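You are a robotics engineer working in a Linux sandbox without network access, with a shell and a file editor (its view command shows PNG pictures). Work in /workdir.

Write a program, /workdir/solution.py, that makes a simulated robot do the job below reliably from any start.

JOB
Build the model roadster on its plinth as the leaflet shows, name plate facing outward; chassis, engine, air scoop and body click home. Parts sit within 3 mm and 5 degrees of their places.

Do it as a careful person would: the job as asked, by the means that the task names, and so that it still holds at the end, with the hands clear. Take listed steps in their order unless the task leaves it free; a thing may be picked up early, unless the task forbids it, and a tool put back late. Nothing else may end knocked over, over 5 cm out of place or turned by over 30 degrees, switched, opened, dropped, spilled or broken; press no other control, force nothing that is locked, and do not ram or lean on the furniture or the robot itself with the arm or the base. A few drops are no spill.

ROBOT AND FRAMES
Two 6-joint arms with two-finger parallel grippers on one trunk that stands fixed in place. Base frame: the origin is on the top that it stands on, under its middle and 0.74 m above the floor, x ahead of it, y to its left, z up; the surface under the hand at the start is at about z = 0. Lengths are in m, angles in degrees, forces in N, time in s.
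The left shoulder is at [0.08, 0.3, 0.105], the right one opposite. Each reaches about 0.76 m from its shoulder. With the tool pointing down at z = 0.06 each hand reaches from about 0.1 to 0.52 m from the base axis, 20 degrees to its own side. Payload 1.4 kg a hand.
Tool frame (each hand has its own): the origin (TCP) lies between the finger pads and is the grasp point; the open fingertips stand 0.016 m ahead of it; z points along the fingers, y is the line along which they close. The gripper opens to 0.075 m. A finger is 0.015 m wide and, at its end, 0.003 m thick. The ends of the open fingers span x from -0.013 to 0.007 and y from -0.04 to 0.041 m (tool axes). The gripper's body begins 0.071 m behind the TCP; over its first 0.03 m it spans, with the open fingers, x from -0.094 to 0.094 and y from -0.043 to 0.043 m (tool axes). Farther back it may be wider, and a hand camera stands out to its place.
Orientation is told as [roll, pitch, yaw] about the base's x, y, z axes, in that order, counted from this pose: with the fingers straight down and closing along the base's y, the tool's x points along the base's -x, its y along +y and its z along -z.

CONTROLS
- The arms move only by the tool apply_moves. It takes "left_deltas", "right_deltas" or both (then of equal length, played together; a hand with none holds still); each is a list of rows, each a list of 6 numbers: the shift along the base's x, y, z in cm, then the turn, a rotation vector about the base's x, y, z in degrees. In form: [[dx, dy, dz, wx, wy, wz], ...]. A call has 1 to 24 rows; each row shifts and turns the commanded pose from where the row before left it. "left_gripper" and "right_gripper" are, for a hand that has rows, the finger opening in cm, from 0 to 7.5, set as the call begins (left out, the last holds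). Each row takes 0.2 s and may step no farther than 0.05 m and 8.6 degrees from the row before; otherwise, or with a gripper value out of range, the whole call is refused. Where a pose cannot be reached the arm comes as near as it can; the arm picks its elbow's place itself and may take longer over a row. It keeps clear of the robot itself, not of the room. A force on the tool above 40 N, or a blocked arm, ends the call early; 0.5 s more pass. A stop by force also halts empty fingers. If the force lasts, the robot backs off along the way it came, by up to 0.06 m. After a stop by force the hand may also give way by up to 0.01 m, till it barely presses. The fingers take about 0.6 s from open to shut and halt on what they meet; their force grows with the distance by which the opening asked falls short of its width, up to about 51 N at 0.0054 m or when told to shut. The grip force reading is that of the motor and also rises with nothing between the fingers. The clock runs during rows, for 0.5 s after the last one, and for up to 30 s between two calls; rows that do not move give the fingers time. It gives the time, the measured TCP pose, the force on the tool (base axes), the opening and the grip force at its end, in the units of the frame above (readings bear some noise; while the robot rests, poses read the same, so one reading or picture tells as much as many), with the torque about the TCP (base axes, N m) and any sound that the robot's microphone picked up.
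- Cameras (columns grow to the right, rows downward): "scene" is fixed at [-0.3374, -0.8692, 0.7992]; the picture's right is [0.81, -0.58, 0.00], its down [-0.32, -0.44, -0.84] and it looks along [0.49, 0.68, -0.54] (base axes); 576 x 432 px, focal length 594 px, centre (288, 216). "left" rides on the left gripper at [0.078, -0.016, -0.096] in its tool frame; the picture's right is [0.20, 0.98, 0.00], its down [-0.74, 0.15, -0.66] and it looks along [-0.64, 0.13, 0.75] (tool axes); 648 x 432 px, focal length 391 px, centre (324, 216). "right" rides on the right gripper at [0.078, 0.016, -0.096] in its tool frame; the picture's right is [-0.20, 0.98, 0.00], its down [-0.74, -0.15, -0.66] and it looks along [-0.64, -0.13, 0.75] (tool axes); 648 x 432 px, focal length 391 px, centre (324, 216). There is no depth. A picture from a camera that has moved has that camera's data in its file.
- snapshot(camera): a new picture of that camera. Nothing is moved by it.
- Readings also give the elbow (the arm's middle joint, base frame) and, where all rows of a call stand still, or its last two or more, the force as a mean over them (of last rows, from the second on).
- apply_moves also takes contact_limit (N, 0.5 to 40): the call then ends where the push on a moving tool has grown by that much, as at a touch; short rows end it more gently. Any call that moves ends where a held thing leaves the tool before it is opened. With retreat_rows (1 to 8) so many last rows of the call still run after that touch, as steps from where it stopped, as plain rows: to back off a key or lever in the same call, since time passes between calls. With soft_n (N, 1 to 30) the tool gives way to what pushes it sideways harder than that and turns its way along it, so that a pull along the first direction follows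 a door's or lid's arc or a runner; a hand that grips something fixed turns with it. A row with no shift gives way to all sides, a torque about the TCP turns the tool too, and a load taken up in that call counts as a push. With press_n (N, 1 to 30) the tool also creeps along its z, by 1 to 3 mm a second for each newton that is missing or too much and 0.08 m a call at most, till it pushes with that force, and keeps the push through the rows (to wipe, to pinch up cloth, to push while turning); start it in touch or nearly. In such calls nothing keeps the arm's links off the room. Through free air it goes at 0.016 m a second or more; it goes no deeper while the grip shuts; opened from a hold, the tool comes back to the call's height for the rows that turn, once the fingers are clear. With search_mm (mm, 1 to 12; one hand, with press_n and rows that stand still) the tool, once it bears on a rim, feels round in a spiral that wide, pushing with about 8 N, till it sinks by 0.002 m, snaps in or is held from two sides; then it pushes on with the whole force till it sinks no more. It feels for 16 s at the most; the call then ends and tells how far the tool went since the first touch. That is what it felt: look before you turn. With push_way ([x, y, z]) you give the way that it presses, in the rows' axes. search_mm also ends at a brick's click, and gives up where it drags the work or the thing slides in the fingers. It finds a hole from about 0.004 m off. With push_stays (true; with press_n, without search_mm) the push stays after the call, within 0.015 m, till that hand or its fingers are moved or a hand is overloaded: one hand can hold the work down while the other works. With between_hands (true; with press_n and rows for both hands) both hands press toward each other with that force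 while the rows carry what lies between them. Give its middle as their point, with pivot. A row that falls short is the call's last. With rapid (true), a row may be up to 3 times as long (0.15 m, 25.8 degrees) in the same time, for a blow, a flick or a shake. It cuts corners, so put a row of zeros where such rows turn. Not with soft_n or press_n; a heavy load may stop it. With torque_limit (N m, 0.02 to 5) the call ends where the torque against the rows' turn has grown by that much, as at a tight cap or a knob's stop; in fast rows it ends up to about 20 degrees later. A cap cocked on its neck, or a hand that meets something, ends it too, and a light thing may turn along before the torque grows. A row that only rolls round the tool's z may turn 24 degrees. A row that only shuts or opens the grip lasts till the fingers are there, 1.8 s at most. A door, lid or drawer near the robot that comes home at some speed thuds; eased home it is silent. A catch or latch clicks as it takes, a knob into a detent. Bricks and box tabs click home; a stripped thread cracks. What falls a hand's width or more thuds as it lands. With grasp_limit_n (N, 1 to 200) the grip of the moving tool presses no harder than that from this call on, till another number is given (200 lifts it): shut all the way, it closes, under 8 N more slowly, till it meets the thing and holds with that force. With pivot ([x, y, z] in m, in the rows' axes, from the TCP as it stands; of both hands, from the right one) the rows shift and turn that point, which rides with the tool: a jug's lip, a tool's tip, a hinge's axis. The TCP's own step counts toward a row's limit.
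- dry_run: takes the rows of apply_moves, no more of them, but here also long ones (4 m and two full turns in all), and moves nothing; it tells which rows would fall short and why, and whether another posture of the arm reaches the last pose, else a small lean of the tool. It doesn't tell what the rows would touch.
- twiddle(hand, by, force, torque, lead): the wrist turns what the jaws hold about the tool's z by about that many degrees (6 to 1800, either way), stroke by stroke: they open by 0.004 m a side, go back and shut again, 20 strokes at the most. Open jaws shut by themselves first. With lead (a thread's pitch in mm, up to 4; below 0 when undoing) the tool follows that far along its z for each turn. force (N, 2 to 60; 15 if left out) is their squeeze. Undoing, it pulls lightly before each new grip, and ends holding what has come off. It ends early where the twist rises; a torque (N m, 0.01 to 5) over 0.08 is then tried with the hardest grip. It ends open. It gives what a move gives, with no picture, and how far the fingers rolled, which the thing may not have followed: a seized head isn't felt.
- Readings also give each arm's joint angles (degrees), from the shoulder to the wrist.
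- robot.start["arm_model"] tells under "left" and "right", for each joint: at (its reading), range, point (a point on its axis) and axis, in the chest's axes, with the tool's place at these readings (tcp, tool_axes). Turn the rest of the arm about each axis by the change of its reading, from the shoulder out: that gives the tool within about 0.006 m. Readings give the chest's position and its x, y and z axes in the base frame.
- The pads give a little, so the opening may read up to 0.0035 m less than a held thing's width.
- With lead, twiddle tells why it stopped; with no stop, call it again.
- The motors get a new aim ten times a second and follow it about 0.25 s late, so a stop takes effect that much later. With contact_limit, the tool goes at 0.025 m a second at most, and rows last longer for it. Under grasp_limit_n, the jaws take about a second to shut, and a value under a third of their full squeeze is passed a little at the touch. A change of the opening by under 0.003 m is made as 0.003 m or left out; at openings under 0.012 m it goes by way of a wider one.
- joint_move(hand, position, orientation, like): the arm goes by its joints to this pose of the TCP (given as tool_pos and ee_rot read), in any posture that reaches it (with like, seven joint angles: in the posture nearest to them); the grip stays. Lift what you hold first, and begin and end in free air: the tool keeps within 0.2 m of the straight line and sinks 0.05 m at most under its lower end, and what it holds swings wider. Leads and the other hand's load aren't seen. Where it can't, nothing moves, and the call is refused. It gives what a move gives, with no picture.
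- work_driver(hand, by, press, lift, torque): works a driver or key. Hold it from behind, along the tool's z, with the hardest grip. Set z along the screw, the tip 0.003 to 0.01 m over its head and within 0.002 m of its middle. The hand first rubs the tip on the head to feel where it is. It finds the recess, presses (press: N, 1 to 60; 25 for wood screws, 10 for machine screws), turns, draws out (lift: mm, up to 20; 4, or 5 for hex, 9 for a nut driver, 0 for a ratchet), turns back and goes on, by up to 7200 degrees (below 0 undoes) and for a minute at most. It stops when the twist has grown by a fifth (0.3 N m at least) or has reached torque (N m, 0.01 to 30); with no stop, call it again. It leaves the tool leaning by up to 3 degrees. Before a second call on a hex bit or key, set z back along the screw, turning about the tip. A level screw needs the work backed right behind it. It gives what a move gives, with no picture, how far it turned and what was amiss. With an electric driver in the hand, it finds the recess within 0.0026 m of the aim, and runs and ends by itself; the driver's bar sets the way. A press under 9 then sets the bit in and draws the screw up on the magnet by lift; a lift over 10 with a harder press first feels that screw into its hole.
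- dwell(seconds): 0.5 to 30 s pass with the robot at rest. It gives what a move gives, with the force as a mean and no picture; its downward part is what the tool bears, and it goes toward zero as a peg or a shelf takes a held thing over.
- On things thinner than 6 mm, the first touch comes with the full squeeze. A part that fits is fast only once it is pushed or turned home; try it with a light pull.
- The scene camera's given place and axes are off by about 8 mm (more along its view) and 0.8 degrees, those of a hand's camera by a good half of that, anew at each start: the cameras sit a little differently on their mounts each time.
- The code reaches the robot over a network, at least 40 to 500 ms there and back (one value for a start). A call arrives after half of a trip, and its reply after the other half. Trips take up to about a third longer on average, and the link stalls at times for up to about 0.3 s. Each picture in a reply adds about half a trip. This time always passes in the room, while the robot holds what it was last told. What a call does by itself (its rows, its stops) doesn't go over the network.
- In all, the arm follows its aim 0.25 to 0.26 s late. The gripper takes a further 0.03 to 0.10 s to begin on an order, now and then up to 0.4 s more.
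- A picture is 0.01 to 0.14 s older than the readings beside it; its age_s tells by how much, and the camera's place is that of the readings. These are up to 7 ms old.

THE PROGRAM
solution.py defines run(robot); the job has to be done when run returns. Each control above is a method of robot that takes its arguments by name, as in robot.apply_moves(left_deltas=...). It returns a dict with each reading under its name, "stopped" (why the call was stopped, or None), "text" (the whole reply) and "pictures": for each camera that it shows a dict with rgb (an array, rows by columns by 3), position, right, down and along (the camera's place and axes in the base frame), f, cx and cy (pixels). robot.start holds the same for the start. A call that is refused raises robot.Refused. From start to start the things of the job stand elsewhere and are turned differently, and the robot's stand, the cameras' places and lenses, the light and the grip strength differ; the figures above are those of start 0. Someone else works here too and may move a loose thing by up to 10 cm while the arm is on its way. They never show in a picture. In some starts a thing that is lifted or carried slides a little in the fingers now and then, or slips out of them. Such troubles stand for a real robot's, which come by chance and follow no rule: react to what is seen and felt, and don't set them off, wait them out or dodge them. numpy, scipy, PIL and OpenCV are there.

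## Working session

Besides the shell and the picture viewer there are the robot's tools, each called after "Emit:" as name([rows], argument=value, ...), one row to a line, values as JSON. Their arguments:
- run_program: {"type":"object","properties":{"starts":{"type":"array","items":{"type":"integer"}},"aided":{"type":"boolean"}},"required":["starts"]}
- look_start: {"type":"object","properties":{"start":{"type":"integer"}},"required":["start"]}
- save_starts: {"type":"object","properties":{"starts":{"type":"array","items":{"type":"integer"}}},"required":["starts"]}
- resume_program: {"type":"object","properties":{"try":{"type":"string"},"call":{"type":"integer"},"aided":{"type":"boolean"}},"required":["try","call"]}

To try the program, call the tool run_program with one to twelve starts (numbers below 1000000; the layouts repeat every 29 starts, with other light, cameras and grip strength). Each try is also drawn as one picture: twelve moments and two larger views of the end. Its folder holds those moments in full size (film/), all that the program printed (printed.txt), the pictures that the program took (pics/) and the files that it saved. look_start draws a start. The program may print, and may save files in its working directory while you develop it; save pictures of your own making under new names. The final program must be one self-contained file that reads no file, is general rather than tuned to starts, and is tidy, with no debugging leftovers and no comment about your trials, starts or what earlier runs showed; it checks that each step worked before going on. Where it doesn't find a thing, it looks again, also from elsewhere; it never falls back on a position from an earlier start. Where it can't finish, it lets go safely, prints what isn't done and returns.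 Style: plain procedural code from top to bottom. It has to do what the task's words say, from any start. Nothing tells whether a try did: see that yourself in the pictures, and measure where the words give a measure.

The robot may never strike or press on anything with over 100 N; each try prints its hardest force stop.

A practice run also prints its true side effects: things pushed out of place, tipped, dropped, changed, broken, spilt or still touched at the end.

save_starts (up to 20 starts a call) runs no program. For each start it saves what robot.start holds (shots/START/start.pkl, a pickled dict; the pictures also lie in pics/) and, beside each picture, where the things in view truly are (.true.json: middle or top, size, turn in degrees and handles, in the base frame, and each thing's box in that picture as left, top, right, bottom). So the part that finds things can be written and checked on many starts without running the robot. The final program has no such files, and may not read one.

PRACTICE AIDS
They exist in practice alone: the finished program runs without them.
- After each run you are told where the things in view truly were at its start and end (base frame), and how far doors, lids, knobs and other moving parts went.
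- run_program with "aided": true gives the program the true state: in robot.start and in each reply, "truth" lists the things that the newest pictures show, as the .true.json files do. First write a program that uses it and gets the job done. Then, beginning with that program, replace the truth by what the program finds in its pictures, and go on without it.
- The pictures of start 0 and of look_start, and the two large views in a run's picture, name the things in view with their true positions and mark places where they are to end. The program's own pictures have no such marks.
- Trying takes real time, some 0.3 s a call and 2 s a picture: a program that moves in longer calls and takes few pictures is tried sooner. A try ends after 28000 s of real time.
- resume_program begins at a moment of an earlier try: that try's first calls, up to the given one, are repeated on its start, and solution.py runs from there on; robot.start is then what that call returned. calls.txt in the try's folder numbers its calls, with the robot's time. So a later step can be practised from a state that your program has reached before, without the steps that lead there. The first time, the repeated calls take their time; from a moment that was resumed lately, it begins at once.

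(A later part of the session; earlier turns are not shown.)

```bash
cd /workdir && cat src/90_work.py dev/tail.py
```

```text
# ---------------------------------------------------------------- taking, carrying and fitting parts

def turned_weights(R, weights):
    """Weights given in the axes of R, in the outer axes."""
    return block_diag(R, R) @ weights @ block_diag(R, R).T


def carried(arm):
    """Bring the pose of the part in the hand up to date, and give it."""
    arm["load"]["pose"] = tool_now(arm) @ arm["held"]
    return arm["load"]["pose"]


def see_load(arm, leg, picture):
    """Find in a picture how the part sits in the fingers, where it may have slid or turned. Tells whether it was seen."""
    thing, tool = arm["load"], tool_at(arm, picture["angles"])
    pinch = tool @ pose(p=(0, 0, 0.016 - leg["bite"]))
    group = [(thing["model"], inv(pinch) @ tool @ arm["held"])]
    weights = turned_weights(pinch[:3, :3], belief((1.5, 0.4, 0.7), (0.7, 3, 0.7)))
    fits = []
    for x, z, tilt in ((0, 0, 0), (-2.5, 0, 0), (2.5, 0, 0), (0, 2.5, 0), (0, 0, -9), (0, 0, 9)):
        T, found, _ = fit(group, pinch @ pose(spin(1, tilt * DEG), (x * MM, 0, z * MM)), [picture], (), weights, None, (3, 1.5, 1), 400)
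        shift, angle = apart(T, pinch)
        fits.append((found - 0.02 * shift / MM - 0.006 * angle / DEG, found, T))
    _, found, T = max(fits, key=lambda option: option[0])
    note("load", thing, picture, T @ group[0][1], found, between(pinch, T) @ block_diag(pinch[:3, :3], pinch[:3, :3]))
    if found > 0.45:
        arm["held"] = inv(tool) @ T @ group[0][1]
    carried(arm)
    return found > 0.45


def take(world, thing, leg):
    """Grip a part and lift it. Tells whether it is in the hand."""
    arm, grasp = leg["arm"], leg["grasp"]
    if not all(other is arm or park(world, other) for other in world["arms"]):
        return False
    if not travel(world, arm, angles_for(arm, backed(thing["pose"] @ grasp, STAND_OFF)), leg["wide"]):
        return False
    before = thing["pose"]
    if refit(world, [thing], snap(arm), belief((2, 2, 0.4), (0.7, 0.7, 3))) < 0.5:
        return False
    tool = like(thing["model"], thing["pose"], before) @ grasp
    if not (glide(arm, backed(tool, 0.014), 0.008) and settle(arm, backed(tool, 0.014), MM) and glide(arm, tool) and settle(arm, tool, 0.8 * MM, 2)):
        glide(arm, backed(tool_now(arm), STAND_OFF))
        return False
    taken = inv(tool_now(arm)) @ tool
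    set_fingers(arm, 0)
    set_fingers(arm, 0)
    note("gripped", arm, leg, taken)
    slip = between(np.eye(4), taken) * (1, 0, 1, 0, 1, 0)
    arm.update(load=thing, width=leg["width"], held=nudged(np.eye(4), slip) @ inv(grasp))
    for rise, step in ((0.015, 0.003), (0.02, 0.008)):
        if holding(arm):
            glide(arm, shifted(tool_now(arm), rise * UP), step)
    if not holding(arm):
        let_go(world, arm, leg["wide"])
        return False
    see_load(arm, leg, snap(arm))
    return True


def let_go(world, arm, opening):
    """Open the fingers where they are and draw them away."""
    thing = arm["load"]
    thing["pose"] = lowered(thing["model"], carried(arm), relief(world["things"]))[0]
    arm["load"] = None
    drive(arm, [arm["angles"] + arm["bias"]])
    set_fingers(arm, opening)
    away = tool_now(arm)
    glide(arm, backed(away, 0.015))
    glide(arm, backed(away, STAND_OFF), 0.01)


def tool_for(arm, T):
    """The tool pose that brings the part in the hand to pose T."""
    return like(arm["load"]["model"], T, carried(arm)) @ inv(arm["held"])


def bring(world, arm, T):
    """Carry the part in the hand to pose T. Tells whether it got there."""
    return holding(arm) and travel(world, arm, angles_for(arm, T @ inv(arm["held"]))) and holding(arm)


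def lay_down(world, leg, places):
    """Put the part in the hand down in the first of these poses that it can be brought to."""
    arm = leg["arm"]
    for T in places:
        if bring(world, arm, shifted(T, 0.025 * UP)):
            see_load(arm, leg, snap(arm))
            settle(arm, tool_for(arm, shifted(T, 0.01 * UP)))
            glide(arm, tool_for(arm, shifted(T, -0.0015 * UP)), 0.003)
            break
    let_go(world, arm, leg["wide"])


def place_for(world, step):
    """Where a step's part belongs, going by where the thing lies that it goes on."""
    _, on, place, _, _ = step
    base = next(thing for thing in car_of(world) if thing["kind"] == on)
    return base["pose"] @ pose(p=np.subtract(place, base.get("place", (0, 0, 0))) * MM)


def hover(world, leg, step, height):
    """Hold the part this high over its place and take both in again. Tells whether both were seen."""
    arm = leg["arm"]
    settle(arm, tool_for(arm, shifted(place_for(world, step), height * UP)), 0.7 * MM, 3)
    if not holding(arm):
        return False
    picture = snap(arm)
    seen = see_load(arm, leg, picture)
    return refit(world, car_of(world), picture, belief((3, 3, 1), (0.5, 0.5, 1.5))) > 0.45 and seen


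def shortfall(arm, goal):
    """The step from its goal to where the part in the hand is."""
    return between(goal, like(arm["load"]["model"], carried(arm), goal))


def bear_down(arm, goal, force, sway=0.0):
    """Press the part in the hand down in the bearing of its goal, working it round by so much. Gives its height over the goal."""
    model = arm["load"]["model"]
    here, angles = pose(like(model, goal, carried(arm))[:3, :3], carried(arm)[:3, 3]), np.arange(9 if sway else 0) * 45 * DEG
    twist = min(sway / model["radius"] / 4, 2.5 * DEG)
    moves = [(sway * np.cos(a), sway * np.sin(a), 0, 0, 0, twist * np.sin(2 * a)) for a in angles] + [(0,) * 6]
    push(arm, [nudged(here, np.array(move)) @ inv(arm["held"]) for move in moves], force, here[:3, 3])
    note("down", arm, shortfall(arm, goal), force, sway)
    return shortfall(arm, goal)[2]


def insert(world, leg, step, attempt):
    """Lower the part in the hand into its place and push it home. Tells whether it went home."""
    arm, (_, _, _, depth, clicks) = leg["arm"], step
    goal, deep, snaps = place_for(world, step), np.clip(0.55 * depth, 2.4, 3.2) * MM, arm["snaps"]
    dither = (attempt > 1) * MM * spin(2, attempt * 144 * DEG)[0]
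    settle(arm, tool_for(arm, shifted(goal, (depth * MM + 0.002) * UP + dither)), 0.4 * MM)
    note("hover", shortfall(arm, goal))
    glide(arm, tool_for(arm, shifted(goal, dither)), 0.002)
    note("down", arm, shortfall(arm, goal), 0, 0)
    high = bear_down(arm, goal, 3)
    for force, sway in ((3, 0.004), (2, 0.007), (7, 0.004)):
        if holding(arm) and high > deep and arm["snaps"] == snaps:
            high = bear_down(arm, goal, force, sway)
    if clicks:
        for force in (7, 12, 17, 22, 27, 33):
            if holding(arm) and arm["snaps"] == snaps and (high < deep or attempt > 1 and force < 20):
                high = bear_down(arm, goal, force)
    elif holding(arm) and high < deep:
        bear_down(arm, goal, 6)
    high = bear_down(arm, goal, 1)
    return arm["snaps"] > snaps if clicks else high < deep


def in_place(world, thing, step, picture):
    """Whether a part sits in its place, going by this picture and in doubt by two more."""
    model, plinth, views = thing["model"], world["plinth"], []
    while picture:
        refit(world, car_of(world), picture, belief((3, 3, 1), (0.5, 0.5, 1.5)))
        views.append((picture, inv(plinth["pose"]) @ picture["pose"]))
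        goal, pictures = place_for(world, step), [dict(view, pose=plinth["pose"] @ L) for view, L in views]
        fits = [fit([(model, np.eye(4))], shifted(goal, high * MM * UP), pictures, bodies(car_of(world)), belief(2, 4), None, (3, 1.5, 1), 300)
                for high in (0, step[3] - 1)]
        thing["pose"], found, _ = fits[int(fits[1][1] > fits[0][1] + 0.03)]
        off, angle = gap_between(model, thing["pose"], goal)
        note("check", world, thing, pictures, goal, [f[1] for f in fits])
        if found > 0.5 and off < 2.3 * MM and angle < 4.5 * DEG:
            return True
        picture = len(views) < 3 and look_at(world, thing, pictures)
    return False


def mount(world, thing, leg, step):
    """Fit the part in the hand to the car. Tells whether it sits in its place."""
    arm, (kind, _, place, depth, clicks) = leg["arm"], step
    heights = [0.046, 0.03] if kind == "body" else [depth * MM + 0.02]
    if bring(world, arm, shifted(leg["target"], heights[0] * UP)) and all(hover(world, leg, step, h) for h in heights):
        for attempt in range(7):
            if not hover(world, leg, step, depth * MM + 0.004):
                break
            if insert(world, leg, step, attempt):
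                let_go(world, arm, leg["loose"])
                if not (clicks or in_place(world, thing, step, snap(arm))):
                    return False
                thing.update(pose=place_for(world, step), built=True, place=place)
                note("DONE", kind)
                return True
            glide(arm, shifted(tool_now(arm), 0.006 * UP))
        glide(arm, tool_for(arm, shifted(place_for(world, step), heights[0] * UP)))
    lay_down(world, leg, [leg["origin"]])
    survey_again(world)
    return False


def locate(world, kind):
    """A loose part of this kind, looked at from near by; None if it is nowhere to be seen."""
    for round_ in range(4):
        if round_:
            survey_again(world)
        for thing in world["things"]:
            if thing["kind"] == kind and not thing["built"] and inspect(world, thing):
                return thing
    return None


def assemble(world, step):
    """Do one step of the leaflet. Tells whether it is done."""
    for _ in range(7):
        thing = locate(world, step[0])
        if thing is None:
            return False
        leg = plan(world, thing, place_for(world, step))
        note("plan", thing, leg)
        if leg is None:
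            survey_again(world)
        elif take(world, thing, leg):
            if not leg["final"]:
                lay_down(world, leg, [leg["target"], leg["origin"]])
            elif mount(world, thing, leg, step):
                return True
    return False


def run(robot):
    world = first_survey(robot)
    for step in STEPS:
        if not assemble(world, step):
            print("Not done: the", step[0], "and the steps after it.")
            break
    for arm in world["arms"]:
        park(world, arm)


# ======== dev
import pickle,time,os
np.set_printoptions(precision=1,suppress=True,linewidth=200)
SC=np.r_[[MM]*3,[DEG]*3]
_L=open('log.txt','w');_n=[0];_W={}
def log(*a):
    r=_W.get('robot');print(f"[{_W.get('calls',0)} {time.process_time():.0f}s]",*a,file=_L,flush=True)
def draw(pic,things,others=(),size=420,pad=25):
    im=(255*(pic['rgb'][:,:,::-1]/255.)**.7).astype(np.uint8)
    P=[project(pic,carry(T,m['edge'][outline(pic,m,T,list(things)+list(others),1200)]))[0] for m,T in things]
    A=np.vstack([project(pic,carry(T,m['corners']))[0] for m,T in things]).clip(0,(647,431))
    x0,y0=np.maximum(A.min(0)-pad,0).astype(int);x1,y1=(A.max(0)+pad).astype(int);im=im[y0:y1,x0:x1]
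    sc=size/max(im.shape[:2]);im=cv2.resize(im,None,fx=sc,fy=sc,interpolation=cv2.INTER_CUBIC)
    for k,p in enumerate(P):
        for u,v in ((p-[x0,y0]+.5)*sc-.5): cv2.circle(im,(int(u*16),int(v*16)),6,[(0,255,0),(255,0,255),(0,255,255),(255,255,0)][k%4],-1,cv2.LINE_8,4)
    return cv2.rotate(im,cv2.ROTATE_180)
def save(tag,im):
    _n[0]+=1;os.makedirs('o',exist_ok=True);cv2.putText(im,f'{_n[0]} {tag}',(3,14),0,.45,(0,0,0),3);cv2.putText(im,f'{_n[0]} {tag}',(3,14),0,.45,(0,255,255));cv2.imwrite(f'o/{_n[0]:03d}.jpg',im,[1,92]);return f'#{_n[0]}'
def slim(p): return dict({k:p[k] for k in('pose','f','centre','opening','angles')},rgb=cv2.imencode('.png',p['rgb'])[1],hand=p['arm']['hand'],grey=p['arm']['grey'],mount=p['arm']['mount'])
def dump(**k):
    k['errors']={a['hand']:a['errors'] for a in _W['world']['arms']};k['things']=[{a:b for a,b in t.items() if a!='model'} for t in _W['world']['things']];pickle.dump(k,open(f'o/{_n[0]:03d}.pkl','wb'))
def odd(text): return [l for l in text.split('\n') if l and not l.startswith(('left_','right_','clock','chest')) and 'allow a turn' not in l]
def where(m,T): return (carry(T,m['middle'])/MM).round(),'yaw',round(heading(T)/DEG),'up',T[2,:3].round(2).tolist()
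def note(tag,*a):
    if tag=='inspect':
        th,views,found,raw=a;T=found[0][2];ims=[draw(v,[(th['model'],T)],size=260,pad=12) for v in views]
        s=save(th['kind'],np.hstack([np.pad(i,((0,262-i.shape[0]),(0,2),(0,0))) for i in ims]));dump(tag=tag,kind=th['kind'],pics=[slim(v) for v in raw],T=T,T0=th['pose'])
        log('inspect',th['kind'],s,*where(th['model'],T),[(round(float(w),2),int(gap_between(th['model'],B,T)[1]/DEG)) for w,_,B in found[:4]],round(found[0][1],1))
    elif tag=='refit':
        things,pic,T,found,others=a;D=T@inv(things[0]['pose']);s=save('refit '+things[0]['kind'],draw(pic,[(t['model'],D@t['pose']) for t in things],others,600 if things[0]['kind']=='plinth' else 420));dump(tag=tag,pics=[slim(pic)],T=T,kinds=[t['kind'] for t in things])
        log('  refit',things[0]['kind'],s,round(found,2),between(things[0]['pose'],T)/SC)
    elif tag=='load':
        th,pic,T,found,d=a;s=save('load',draw(pic,[(th['model'],T)],pad=45));dump(tag=tag,pics=[slim(pic)],T=T,kind=th['kind']);log('  load',s,round(found,2),d/SC)
    elif tag=='gripped': log('  gripped',round(a[0]['opening']/MM,1),'of',round(a[1]['width']/MM,1),between(np.eye(4),a[2])/SC)
    elif tag=='hover': log('  hover',a[0]/SC)
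    elif tag=='down': log('  down',a[2],round(a[3]/MM),a[1]/SC,round(a[0]['opening']/MM,1))
    elif tag=='survey': _W['world']=a[0];log('survey',[(t['kind'][:5],*(middle_of(t)[:2]/MM).round().astype(int).tolist()) for t in a[0]['things'] if not t['built']])
    elif tag=='plan':
        th,leg=a;tl=lambda T:int(np.arccos(np.clip(-(T@leg['grasp'])[2,2],-1,1))/DEG)
        log('PLAN',th['kind'],*(['none'] if leg is None else [leg['arm']['hand'],'final' if leg['final'] else ('lay-by',where(th['model'],leg['target'])),'width',round(leg['width']/MM),'tilt',tl(th['pose']),tl(leg['target']),'cost',round(float(leg['cost']),1)]))
    elif tag=='check':
        world,th,pics,goal,fs=a;s=save('check',draw(pics[-1],[(th['model'],th['pose'])],bodies(car_of(world))));dump(tag=tag,pics=[slim(p) for p in pics],T=th['pose'],kind=th['kind'],goal=goal)
        log('  check',s,np.round(fs,2).tolist(),between(goal,like(th['model'],th['pose'],goal))/SC)
    else: log(tag,*a)
class Proxy:
    def __init__(s,r): s.r=r;s.start=r.start;s.Refused=r.Refused
    def __getattr__(s,n):
        def f(*a,**k):
            r=getattr(s.r,n)(*a,**k);_W['calls']=_W.get('calls',0)+1
            _W['pics']=_W.get('pics',0)+(n=='snapshot')
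            if _W['pics']>230: raise StopIteration
            if n!='snapshot' and (odd(r['text']) or r['stopped']): log('   !!',odd(r['text']),r['stopped'])
            if r.get('truth'): _W['truth']=r['truth']
            return r
        return f
_run=run
def run(robot):
    try: _run(Proxy(robot))
    except StopIteration: log('CAPPED')
    except Exception:
        import traceback;log(traceback.format_exc());raise
    log('END',_W['pics']);cv2.imwrite('end.jpg',robot.snapshot(camera='scene')['pictures']['scene']['rgb'][:,:,::-1])
```

```bash
cd /workdir && cat src/50_see.py src/55_colour.py
```

```text
# ---------------------------------------------------------------- pictures and the arms' own errors

TONES = (np.sqrt(np.arange(256) / 255) * 255 * 256).astype(np.uint16)
EXPECTED_ERRORS = np.r_[[8 * MM] * 3, [0.7 * DEG] * 3, np.radians([1, 1, 1, 2.5, 2.5, 2.5]),
                        np.radians([0.01, 0.1, 0.1, 0.5, 0.5, 0.01]), [1.5 * MM] * 3, [0.4 * DEG] * 3]
WOBBLE = np.diag(np.repeat([0.5 * MM, 0.15 * DEG], 3) ** 2)


def new_picture(arm, shot, opening):
    angles = solve(arm["side"], camera_pose(shot) @ inv(arm["read_mount"]))
    picture = {"arm": arm, "angles": angles, "opening": opening, "rgb": shot["rgb"], "f": shot["f"], "grain": 1.0,
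               "centre": np.array([shot["cx"], shot["cy"]]) - 0.5, "pose": tool_at(arm, angles) @ arm["mount"],
               "tone": cv2.GaussianBlur(TONES[shot["rgb"]], (0, 0), 0.6)}
    picture["free"] = beside_gripper(picture)
    return picture


def snap(arm):
    return new_picture(arm, arm["robot"].snapshot(camera=arm["hand"])["pictures"][arm["hand"]], arm["opening"])


def beside_gripper(picture):
    """Mask of the pixels that the camera's own gripper leaves free."""
    own = dict(picture, pose=picture["arm"]["mount"])
    mask = np.zeros(picture["rgb"].shape[:2], np.uint8)
    pieces = [corners * MM + (0, s * picture["opening"] / 2, 0) for s in (-1, 1) for corners, _, _ in finger_shape(s)]
    for corners in pieces + [block((-93, 12), both(46), (-85, -69)) * MM]:
        cv2.fillConvexPoly(mask, cv2.convexHull(np.rint(project(own, corners)[0]).astype(np.int32)), 1)
    mask[[0, -1]] = mask[:, [0, -1]] = 1
    return cv2.dilate(mask, np.ones((7, 7), np.uint8)) == 0


def find_mount(arm, pictures):
    """Find how the camera sits on its gripper from the outline of the fingers."""
    free = np.zeros(pictures[0]["free"].shape, bool)
    free[3:300, 3:-3] = True
    tone = np.mean([picture["tone"] for picture in pictures], 0, dtype=np.float32)
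    still = dict(pictures[0], pose=arm["read_mount"], free=free, tone=tone)
    fingers = [(build(finger_shape(s), 1.5), pose(p=(0, s * still["opening"] / 2, 0))) for s in (-1, 1)]
    begins = [pose(p=arm["read_mount"][:3, :3] @ (x, y, z) * MM) for x in (-5, 0, 5) for y in (-5, 0, 5) for z in (-9, 0, 9)]
    fits = [fit(fingers, T, [still], (), belief(12, 0.5), np.eye(4), (8, 4, 2), 120) for T in begins]
    T = fit(fingers, max(fits, key=lambda f: f[1])[0], [still], (), belief(12, 0.5), np.eye(4), (1.5, 1, 1))[0]
    arm["mount"] = inv(T) @ arm["read_mount"]
    for picture in pictures:
        picture["free"] = beside_gripper(picture)
        picture["pose"] = tool_at(arm, picture["angles"]) @ arm["mount"]


def error_effects(arm, angles, point):
    """How each of the arm's errors moves and turns a thing at this point that the camera sees."""
    frames = true_links(arm, angles)

    def turning(axes, origins):
        return np.c_[np.cross(axes, point - origins), axes]

    def sliding(axes):
        return np.c_[axes, 0 * axes]

    joints, tool_axes = turning(joint_axes(frames), frames[:6, :3, 3]), frames[6, :3, :3].T
    sag = joints * gravity_torques(links(arm["side"], angles))[:, None]
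    return np.vstack([sliding(np.eye(3)), turning(np.eye(3), shoulder(arm["side"])), joints, sag,
                      sliding(tool_axes), turning(tool_axes, frames[6, :3, 3])]).T


def sighting(picture, mark, T, firmness):
    """Record that a picture shows a landmark at pose T."""
    return {"arm": picture["arm"], "angles": picture["angles"], "mark": mark, "local": inv(picture["pose"]) @ T,
            "weights": firmness @ np.linalg.inv(np.eye(6) + WOBBLE @ firmness)}


def calibrate(arms, sightings, rounds=4):
    """Adjust the arms' errors and the poses of the landmarks, which lie flat on the table, until all sightings agree."""
    marks = list({id(s["mark"]): s["mark"] for s in sightings}.values())
    first = {id(arm): 24 * k for k, arm in enumerate(arms)} | {id(mark): 48 + 6 * k for k, mark in enumerate(marks)}
    flat = belief((500, 500, 0.1), (0.03, 0.03, 90))
    for k in range(rounds):
        H = block_diag(*[np.diag(EXPECTED_ERRORS ** -2)] * 2, *[flat] * len(marks))
        pull = H @ np.concatenate([USUAL_ERRORS - arm["errors"] for arm in arms] + [between(m["pose"], levelled(m["pose"])) for m in marks])
        for s in sightings:
            arm, mark = s["arm"], s["mark"]
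            miss = between(tool_at(arm, s["angles"]) @ arm["mount"] @ s["local"], mark["pose"])
            s["misfit"] = miss @ s["weights"] @ miss
            weights = s["weights"] / (1 + s["misfit"] / (15 * 8 ** max(rounds - 3 - k, 0)))
            J = np.c_[error_effects(arm, s["angles"], mark["pose"][:3, 3]), -np.eye(6)]
            index = np.r_[first[id(arm)] + np.arange(24), first[id(mark)] + np.arange(6)]
            H[np.ix_(index, index)] += J.T @ weights @ J
            pull[index] += J.T @ weights @ miss
        step = np.linalg.solve(H, pull)
        for arm in arms:
            arm["errors"] = arm["errors"] + step[first[id(arm)]:][:24]
        for mark in marks:
            mark["pose"] = nudged(mark["pose"], step[first[id(mark)]:][:6])


def levelled(T, z=0.0):
    return pose(spin(2, heading(T)), (T[0, 3], T[1, 3], z))


# ---------------------------------------------------------------- colours

HUES = (np.arange(-1.6, 1.3, 0.0125), np.arange(-0.35, 1.6, 0.0125), np.arange(-2.8, 1, 0.15))
LOGS = np.log(np.arange(256) + 6.0).astype(np.float32)
ANY, CHROME = map(list(PAINTS).index, ("any", "chrome"))


def paint_tables():
    """For each paint the log likelihood of each colour, in twentieths."""
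    a, b, light = np.meshgrid(*[h.astype(np.float32) for h in HUES], indexing="ij", sparse=True)
    tables = []
    for run, spread, (low, high) in PAINTS.values():
        run = np.array(run, np.float32)
        line = np.vstack([run] + [np.linspace(p, q, 30) for p, q in zip(run, run[1:])])
        off = ((a - line[:, 0]) ** 2 + (b - line[:, 1]) ** 2).min(2, keepdims=True)
        variance = spread ** 2 + (0.008 * np.exp(-light)) ** 2
        area = 2 * np.pi * variance + np.linalg.norm(np.diff(run, axis=0), axis=1).sum() * np.sqrt(2 * np.pi * variance)
        shade = np.exp(-0.5 * ((light - light.clip(low, high)) / 0.2) ** 2) / (high - low + 0.5)
        tables.append((20 * np.log((1 + off / variance / 8) ** -5 / area * shade + 0.05)).clip(-127, 127).astype(np.int8).ravel())
    return np.array(tables)


LIKELY = paint_tables()


def hues(rgb):
    logs = LOGS[rgb]
    return np.stack([logs[..., 0] - logs[..., 1], logs[..., 1] - logs[..., 2], logs[..., 1]], -1)


def find_grey(arm, pictures):
    """Find how this camera shows the table: the commonest colour on it."""
    points = np.mgrid[0.08:0.6:0.008, -0.55:0.55:0.008, :1].reshape(3, -1).T
    seen = np.vstack([hues(cv2.blur(p["rgb"], (5, 5)).reshape(-1, 3)[pixel_of(p, points[in_view(p, points)])]) for p in pictures])
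    counts, a, b = np.histogram2d(seen[:, 0], seen[:, 1], 80, [(-0.2, 0.2)] * 2)
    i, j = np.unravel_index(cv2.GaussianBlur(counts, (0, 0), 2).argmax(), counts.shape)
    arm["grey"] = np.median(seen[np.hypot(seen[:, 0] - a[i], seen[:, 1] - b[j]) < 0.03], 0)


def colour_codes(picture):
    """For each pixel its place in the paint tables."""
    if "codes" not in picture:
        relative = hues(cv2.GaussianBlur(picture["rgb"], (0, 0), 0.9)) - picture["arm"]["grey"]
        index = [np.rint((relative[..., k] - h[0]) / (h[1] - h[0])).astype(np.int32) for k, h in enumerate(HUES)]
        picture["codes"] = np.ravel_multi_index(index, [len(h) for h in HUES], mode="clip").astype(np.int32)
    return picture["codes"]


def fill(image, picture, corners, value):
    """Paint the outline of a convex shape."""
    pixels, depth = project(picture, corners)
    if depth.min() <= 0.02:
        ends = corners[depth > 0.02, None], corners[None, depth <= 0.02]
        far, near = (carry(inv(picture["pose"]), end)[..., 2:] for end in ends)
        cuts = ends[0] + (ends[1] - ends[0]) * (far - 0.02) / (far - near)
        pixels = project(picture, np.vstack([ends[0][:, 0], cuts.reshape(-1, 3)]))[0]
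    if len(pixels):
        cv2.fillConvexPoly(image, cv2.convexHull(np.rint(pixels).astype(np.int32)), value)


def backdrop(picture, things):
    """The picture with what it would show of the table and these things alone; ANY marks what tells nothing."""
    labels = np.full(picture["free"].shape, ANY, np.uint8)
    fill(labels, picture, block((20, 680), both(600), (0, 0)) * MM, 0)
    floors = [thing for thing in things if thing["kind"] in FLOORS]
    for thing in floors:
        for corners in thing["model"]["solids"]:
            fill(labels, picture, carry(thing["pose"], corners), int(thing["model"]["paints"][0]))
    rims = cv2.morphologyEx(labels, cv2.MORPH_GRADIENT, np.ones((5, 5), np.uint8)) > 0
    covered = np.zeros_like(labels)
    for thing in things:
        for corners in thing["model"]["solids"] * (thing["kind"] not in FLOORS):
            fill(covered, picture, carry(thing["pose"], corners), 1)
    telling = picture["free"] & (labels != ANY) & (cv2.dilate(covered, np.ones((5, 5), np.uint8)) == 0)
    codes = colour_codes(picture)
    usual = LIKELY.take(codes + labels * np.int32(LIKELY.shape[1]))
    usual[rims] = LIKELY[:3, codes[rims]].max(0)
    return dict(picture, usual=usual, telling=telling)


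def evidence(view, points, paints):
    """From -1 to 1, how much better the paints explain the colours at these points than the backdrop does."""
    at = pixel_of(view, points)
    gain = LIKELY.take(view["codes"].take(at) + np.int32(paints * LIKELY.shape[1])).astype(np.int16) - view["usual"].take(at)
    telling = view["telling"].take(at)
    return gain.clip(-50, 50) / np.float32(50) * (telling & (paints != ANY)), telling


def paints_facing(paints, normals):
    """Chrome shows its own colour only where it faces up; elsewhere it mirrors what is round it."""
    return np.where((paints == CHROME) & (normals[..., 2] < 0.7), ANY, paints)


def colour_scores(model, poses, views, count=120):
    """For many poses the evidence of the model's paints, and how many whole views of it that rests on."""
    index = np.flatnonzero(model["paint"] != ANY)[:count]
    R, p = poses[:, :3, :3].astype(np.float32), poses[:, None, :3, 3].astype(np.float32)
    points = model["spot"][index].astype(np.float32) @ R.transpose(0, 2, 1) + p
    normals = model["normal"][index].astype(np.float32) @ R.transpose(0, 2, 1)
    total, shown, paints = np.zeros(len(poses)), np.zeros(len(poses)), paints_facing(model["paint"][index], normals)
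    for view in views:
        to_eye = unit(view["pose"][:3, 3] - carry_each(poses, model["middle"])).astype(np.float32)
        facing = np.maximum(normals @ to_eye[:, :, None], 0)[..., 0] * (4 / len(index))
        gain, telling = evidence(view, points, paints)
        total += (gain * facing).sum(1)
        shown += (telling * facing).sum(1)
    return total, shown
```

```bash
cd /workdir && cat src/60_find.py
```

```text
# ---------------------------------------------------------------- finding things

CHANCE = np.random.default_rng(1)
FIELD = np.mgrid[0.06:0.62:0.004, -0.54:0.54:0.004].transpose(1, 2, 0)


def new_thing(kind, T):
    return {"kind": kind, "model": KIT[kind], "pose": T, "built": False}


def bodies(things, but=()):
    return [(thing["model"], thing["pose"]) for thing in things if not any(thing is other for other in but)]


def relief(things, all_of_them=False):
    """Height map, a mm to the cell, of what a loose part may lie on, or of all things."""
    heights = np.zeros((700, 1200), np.float32)
    solids = [carry(thing["pose"], corners) for thing in things if all_of_them or thing["built"] or thing["kind"] in FLOORS
              for corners in thing["model"]["solids"][: 1 if "board" in thing["kind"] and not all_of_them else None]]
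    for corners in sorted(solids, key=lambda c: c[:, 2].max()):
        cv2.fillConvexPoly(heights, cv2.convexHull(np.rint(corners[:, 1::-1] / MM + (600, 0)).astype(np.int32)), corners[:, 2].max())
    return heights


def height_at(heights, points):
    cells = (points[..., :2] / MM + (0.5, 600.5)).astype(int)
    return heights[cells[..., 0].clip(0, 699), cells[..., 1].clip(0, 1199)]


def lowered(model, poses, heights):
    """The poses let down until they touch, and how far their weight is above the highest ground beneath."""
    feet = carry_each(poses, model["feet"])
    ground = height_at(heights, feet)
    poses = shifted(poses, (ground - feet[..., 2]).max(-1)[..., None] * UP)
    return poses, carry_each(poses, model["weight"])[..., 2] - ground.max(-1)


def likely_places(model, views, heights, count):
    """Places on the table where the views agree on the model's main paint."""
    paint = np.bincount(model["paint"][model["paint"] != ANY]).argmax()
    size = np.ptp(model["corners"], axis=0)
    points = np.float32(np.dstack([FIELD, height_at(heights, FIELD) + min(size[2] / 2, 0.012)]))
    gains, telling = zip(*[evidence(view, points, paint) for view in views])
    heat = (np.sum(np.maximum(gains, -0.2), 0) / (np.sum(telling, 0) + 1)).clip(0).astype(np.float32)
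    blur = np.median(size) / 0.012
    heat = cv2.GaussianBlur(heat, (0, 0), blur) - 0.7 * cv2.GaussianBlur(heat, (0, 0), 2 * model["radius"] / 0.006)
    peaks = np.argwhere((heat == cv2.dilate(heat, np.ones((9, 9)))) & (heat > max(0.3 * heat.max(), 0.005)))
    return [np.float64(points[i, j]) for i, j in sorted(peaks, key=lambda at: -heat[at[0], at[1]])[:count]]


def best_views(views, model, point, count):
    """The views that show most of what lies at this point, and largest."""
    cloud = point + np.vstack([np.zeros(3), np.eye(3), -np.eye(3)]) * model["radius"] * (0.7, 0.7, 0.2)
    worth = [view["telling"].take(pixel_of(view, cloud)).mean() ** 2 / np.linalg.norm(view["pose"][:3, 3] - point) for view in views]
    return [views[k] for k in np.argsort(worth)[::-1][:count] if worth[k] > 0.3]


def climb(model, poses, views, heights, steps, keep, tilt=1.0, count=120):
    """Shift and turn resting poses at random towards better colour scores. Returns those kept, best first."""
    sitting = lowered(model, poses, np.zeros((700, 1200), np.float32))[1]
    for step in steps:
        moves = CHANCE.normal(size=(len(poses), 9, 6)) * step * np.r_[1, 1, 0, np.array([0.6 * tilt, 0.6 * tilt, 0.8]) / model["radius"]]
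        moves[:, 0], moves[:, :6, 3:5] = 0, 0
        R = Rotation.from_rotvec(moves[..., 3:].reshape(-1, 3)).as_matrix().reshape(-1, 9, 3, 3) @ poses[:, None, :3, :3]
        tried, raised = lowered(model, pose(R, carry_each(poses, model["middle"])[:, None] + moves[..., :3] - R @ model["middle"]), heights)
        total, shown = colour_scores(model, tried.reshape(-1, 4, 4), views, count)
        scores = (total - 0.15 * shown * ((raised - sitting[:, None]) / MM).clip(0).ravel()).reshape(-1, 9)
        order = np.argsort(-scores.max(1))[: max(keep, int(0.7 * len(poses)))]
        poses, sitting = tried[order, scores.argmax(1)[order]], sitting[order]
    return poses


def like(model, T, near):
    """The pose that looks the same as T and is turned least from near."""
    options = T @ model["alike"]
    T = options[np.einsum("kij,ij->k", options[:, :3, :3], near[:3, :3]).argmax()]
    if model["round"] is not None:
        about = turn_of(T[:3, :3].T @ near[:3, :3])[model["round"]]
        T = T @ pose(spin(model["round"], about))
    return T


def gap_between(model, A, B):
    """Distance between the middles and angle between two poses of a model, its likenesses aside."""
    return apart(like(model, A, B) @ pose(p=model["middle"]), B @ pose(p=model["middle"]))


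def lettering(view, T):
    """From -1 to 1, whether the view shows the dark line of letters where the name plate at this pose has it."""
    points = carry(T, np.array([[(x, -2, z) for x in np.arange(-21, 21, 0.5)] for z in (17, 12.3, 21.7)]) * MM)
    facing, seen = unit(T[:3, 3] - view["pose"][:3, 3]) @ T[:3, 1], in_view(view, points).all(0)
    if facing < 0.25 or seen.mean() < 0.4:
        return 0.0
    line, below, above = LOGS[view["rgb"][..., 0].take(pixel_of(view, points[:, seen]))].mean(1)
    return facing * np.clip((min(below, above) - line - 0.025) / 0.025, -1, 1)


def merit(model, T, views, others):
    """How well the model at this pose shows in the views, by colours and edges, and in how many whole views."""
    total = shown = 0.0
    things = [(model, T)] + others
    telltale = np.bincount(model["paint"])[model["paint"]]
    telltale = np.sqrt(telltale.max() / telltale)
    for view in views:
        points, normals = carry(T, model["spot"][:500]), model["normal"][:500] @ T[:3, :3].T
        facing = (unit(view["pose"][:3, 3] - points) * normals).sum(1).clip(0) * 4 / len(points)
        index = np.flatnonzero(facing)
        index = index[unhidden(view, points[index], things)]
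        gain, telling = evidence(view, points[index], paints_facing(model["paint"][index], normals[index]))
        total += gain @ (facing[index] * telltale[index])
        shown += telling @ facing[index]
        total += lettering(view, T) if model is KIT["name plate"] else 0
        index = outline(view, model, T, things, 5000)
        if len(index) > 5:
            found = match_edges(view, carry(T, model["edge"][index]), model["way"][index] @ T[:3, :3].T, 1.2)[1]
            total += (found - 0.35) @ model["length"][index] / (3 * np.ptp(model["corners"], axis=0).sum()) * 2
    return total / (shown + 0.5), shown


def nearby(things, point, reach):
    return [(model, T) for model, T in things if np.linalg.norm(carry(T, model["middle"]) - point) < model["radius"] + reach]


def spreads_for(model):
    return (3, 1.5, 1) if model["radius"] < 0.04 else (6, 3, 1.5, 1)


def scenery(things, point, reach):
    """What a part near this point may lie on, and what may hide it."""
    return {"heights": relief(things), "clutter": relief(things, True),
            "others": nearby(bodies([thing for thing in things if "board" not in thing["kind"]]), point, reach + 0.03)}


def laid_flat(model, T, scene):
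    """The pose squared to the ground, if it is nearly so and the ground is level there; else None."""
    T = like(model, T, pose(spin(2, heading(T @ pose(spin(2, 90 * DEG))) - 90 * DEG))) if model["round"] == 1 else T
    axis = np.abs(T[2, :3]).argmax()
    R = turn(np.cross(T[:3, axis] * np.sign(T[2, axis]), UP)) @ T[:3, :3]
    flat = lowered(model, pose(R, carry(T, model["middle"]) - R @ model["middle"]), scene["heights"])[0]
    feet = carry(flat, model["feet"])[:, None] + spin(2, np.arange(4) * 90 * DEG)[:, 0] * 0.002
    level = np.ptp(height_at(scene["clutter"], feet)) < 0.5 * MM
    return flat if level and apart(flat, T)[1] < 9 * DEG and abs(flat[2, 3] - T[2, 3]) < 0.005 else None


def judged(model, poses, views, scene, count, racked=False):
    """The first few distinct poses laid on the views, as (merit, whole views, pose), best first."""
    found, begun = [], []
    for T in poses:
        if len(found) < count and all(d > 3 * MM or a > 15 * DEG for d, a in (gap_between(model, T, B) for B in begun)):
            begun.append(T)
            flat = laid_flat(model, T, scene)
            weights = belief((3, 3, 0.7), 1 if racked else (2.5, 2.5, 8) if flat is None else (0.2, 0.2, 8))
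            T = fit([(model, np.eye(4))], T if flat is None else flat, views, scene["others"], weights, None, spreads_for(model), 200)[0]
            worth, shown = merit(model, T, views, scene["others"])
            found.append((worth + 0.03 * (T[2, 2] > 0.9) + 0.1 * racked, shown, T))
    return sorted(found, key=lambda guess: -guess[0])


def racks_of(kind, things):
    return [thing["pose"] @ RACKS[kind] for thing in things if thing["kind"] == "coach board" and kind in RACKS]


def guesses(kind, point, views, things, scene, count, known=()):
    """Poses of a part that may lie at this point, as (merit, whole views, pose), best first."""
    model = KIT[kind]
    turns = (spin(2, np.arange(16) * 22.5 * DEG)[:, None] @ model["rests"]).reshape(-1, 3, 3)
    turns = np.vstack([turns, np.tile(spin(2, np.arange(16) * 22.5 * DEG), (2, 1, 1))])
    anchors = (model["spot"][CHANCE.integers(len(model["spot"]), size=len(turns))] + model["middle"]) / 2
    poses = pose(turns, point - (turns @ anchors[..., None])[..., 0])
    poses = climb(model, poses, views, scene["heights"], np.geomspace(0.3 * model["radius"], 0.6 * MM, 9), 24)
    racks = [T for T in racks_of(kind, things) if np.linalg.norm(T[:3, 3] - point) < 0.04]
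    found = judged(model, racks, views, scene, 1, True) + judged(model, [*known, *poses], views, scene, count)
    return sorted(found, key=lambda guess: -guess[0])


def mistakable(model, T):
    """Poses in which the model's main piece fills about the same space as at T."""
    turns, low, high = Rotation.create_group("O").as_matrix(), model["solids"][0].min(0), model["solids"][0].max(0)
    turns = turns[np.abs(np.abs(turns) @ model["half"] - model["half"]).max(1) < 0.2 * model["half"].min() + 0.5 * MM]
    return T @ pose(turns, (low + high) / 2 - turns @ (low + high) / 2)


def spot_part(kind, pictures, things):
    """The best guess at where a part lies, from pictures of the whole table."""
    model, heights = KIT[kind], relief(things)
    views = [backdrop(picture, things) for picture in pictures]
    points = likely_places(model, views, heights, 3)
    found = [(0.0, 0.0, None)]
    for point in points + [T[:3, 3] for T in racks_of(kind, things)]:
        chosen = best_views(views, model, point, 4)
        found += guesses(kind, point, chosen, things, scenery(things, point, model["radius"]), 3) if chosen else []
    return max(found, key=lambda guess: guess[0])


def slab_of(kind):
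    """The flat block that a board or the plinth chiefly is."""
    model = build([(KIT[kind]["solids"][0] / MM, list(PAINTS)[KIT[kind]["paints"][0]], "sharp")], 3)
    top = model["normal"][:, 2] > 0.5
    model.update({key: model[key][top] for key in ("spot", "normal", "paint")}, feet=model["corners"], weight=model["middle"])
    return model


def find_floors(arms, pictures):
    """Find the boards and the plinth, and from them the arms' errors."""
    flat = np.zeros((700, 1200), np.float32)
    views = [backdrop(picture, []) for picture in pictures]
    floors, sightings = [], []
    for kind, side, turns in zip(FLOORS, (1, -1, 0), ([-90], [-90], range(0, 180, 15))):
        slab = slab_of(kind)
        points = [p for p in likely_places(slab, views, flat, 4) if p[1] * side >= 0]
        poses = np.array([pose(spin(2, a * DEG), p) for p in points for a in turns])
        T = climb(slab, poses, views, flat, np.geomspace(0.03, 0.003, 10), 3, 0, 300)[0]
        floors.append(dict(new_thing(kind, T), model=slab))
    for spreads in ((6, 3, 1.5), (6, 3, 1.5, 1), (2, 1, 1), (1.5, 1)):
        rough, sightings = not sightings, []
        for picture, view in zip(pictures, views):
            for floor in floors:
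                model, T = floor["model"], floor["pose"]
                if in_view(picture, carry(T, model["spot"][:200])).mean() < 0.12:
                    continue
                if rough:
                    T = climb(model, np.array([T] * 3), [view], flat, np.geomspace(0.012, 0.001, 14), 2, 0, 800)[0]
                T, found, firmness = fit([(model, np.eye(4))], T, [picture], (), belief(8, 2), None, spreads, 400)
                if found > 0.45:
                    sightings.append(sighting(picture, floor, T, firmness))
        calibrate(arms, sightings, 6)
        for picture in pictures:
            picture["pose"] = tool_at(picture["arm"], picture["angles"]) @ picture["arm"]["mount"]
        if spreads == (2, 1, 1):
            for floor, count in zip(floors, (2, 4, 2)):
                face_floor(floor, pictures, count)
    return floors, sightings


def face_floor(floor, pictures, count):
    """Tell from its fittings which of its likely ways round a board or the plinth lies."""
    model, middle = KIT[floor["kind"]], floor["model"]["middle"]

    def fittings_found(T):
        found = []
        for picture in pictures:
            index = outline(picture, model, T, [(model, T)])
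            index = index[model["piece"][index] > 0]
            if len(index):
                found += list(match_edges(picture, carry(T, model["edge"][index]), model["way"][index] @ T[:3, :3].T, 1.5)[1])
        return np.mean(found or 0)

    turns = spin(2, np.arange(count) * 2 * np.pi / count)
    floor.update(model=model, pose=max(floor["pose"] @ pose(turns, middle - turns @ middle), key=fittings_found))


def find_leaflet(pictures, floors):
    """Stand the leaflet where it covers the most pixels of paper and the fewest of table."""
    eyes, rays, gains = [], [], []
    for view in (backdrop(picture, floors) for picture in pictures):
        pixels = np.argwhere(view["telling"][::14, ::14])[:, ::-1] * 14
        rays.append(sight(view, pixels))
        eyes.append(np.broadcast_to(view["pose"][:3, 3], rays[-1].shape))
        gains.append(evidence(view, eyes[-1] + rays[-1], list(PAINTS).index("paper"))[0])
    eyes, rays, gains = map(np.concatenate, (eyes, rays, gains))
    options = []
    for yaw in np.radians([-12, -6, 0, 6, 12]):
        axes = spin(2, yaw) @ spin(1, LEAN)
        eye, ray = eyes @ axes, rays @ axes
        for x in np.arange(0.3, 0.62, 0.006):
            foot = np.array([x, 0, 0]) @ spin(1, LEAN)
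            hits = eye - foot + ray * (foot[0] - eye[:, [0]]) / np.maximum(ray[:, [0]], 1e-3)
            sums, ends = np.histogram(hits[:, 1], 200, (-0.5, 0.5), weights=gains * (hits[:, 2] > 0))
            covered = np.convolve(sums, np.ones(84), "valid")
            options.append((covered.max(), x, ends[covered.argmax() + 42], yaw))
    _, x, y, yaw = max(options)
    T = pose(spin(2, yaw)) @ pose(p=(x, y, 0))
    return new_thing("leaflet", fit([(KIT["leaflet"], np.eye(4))], T, pictures, (), belief((6, 6, 0.2), (0.1, 0.1, 3)), None, (6, 3, 1.5), 300)[0])
```

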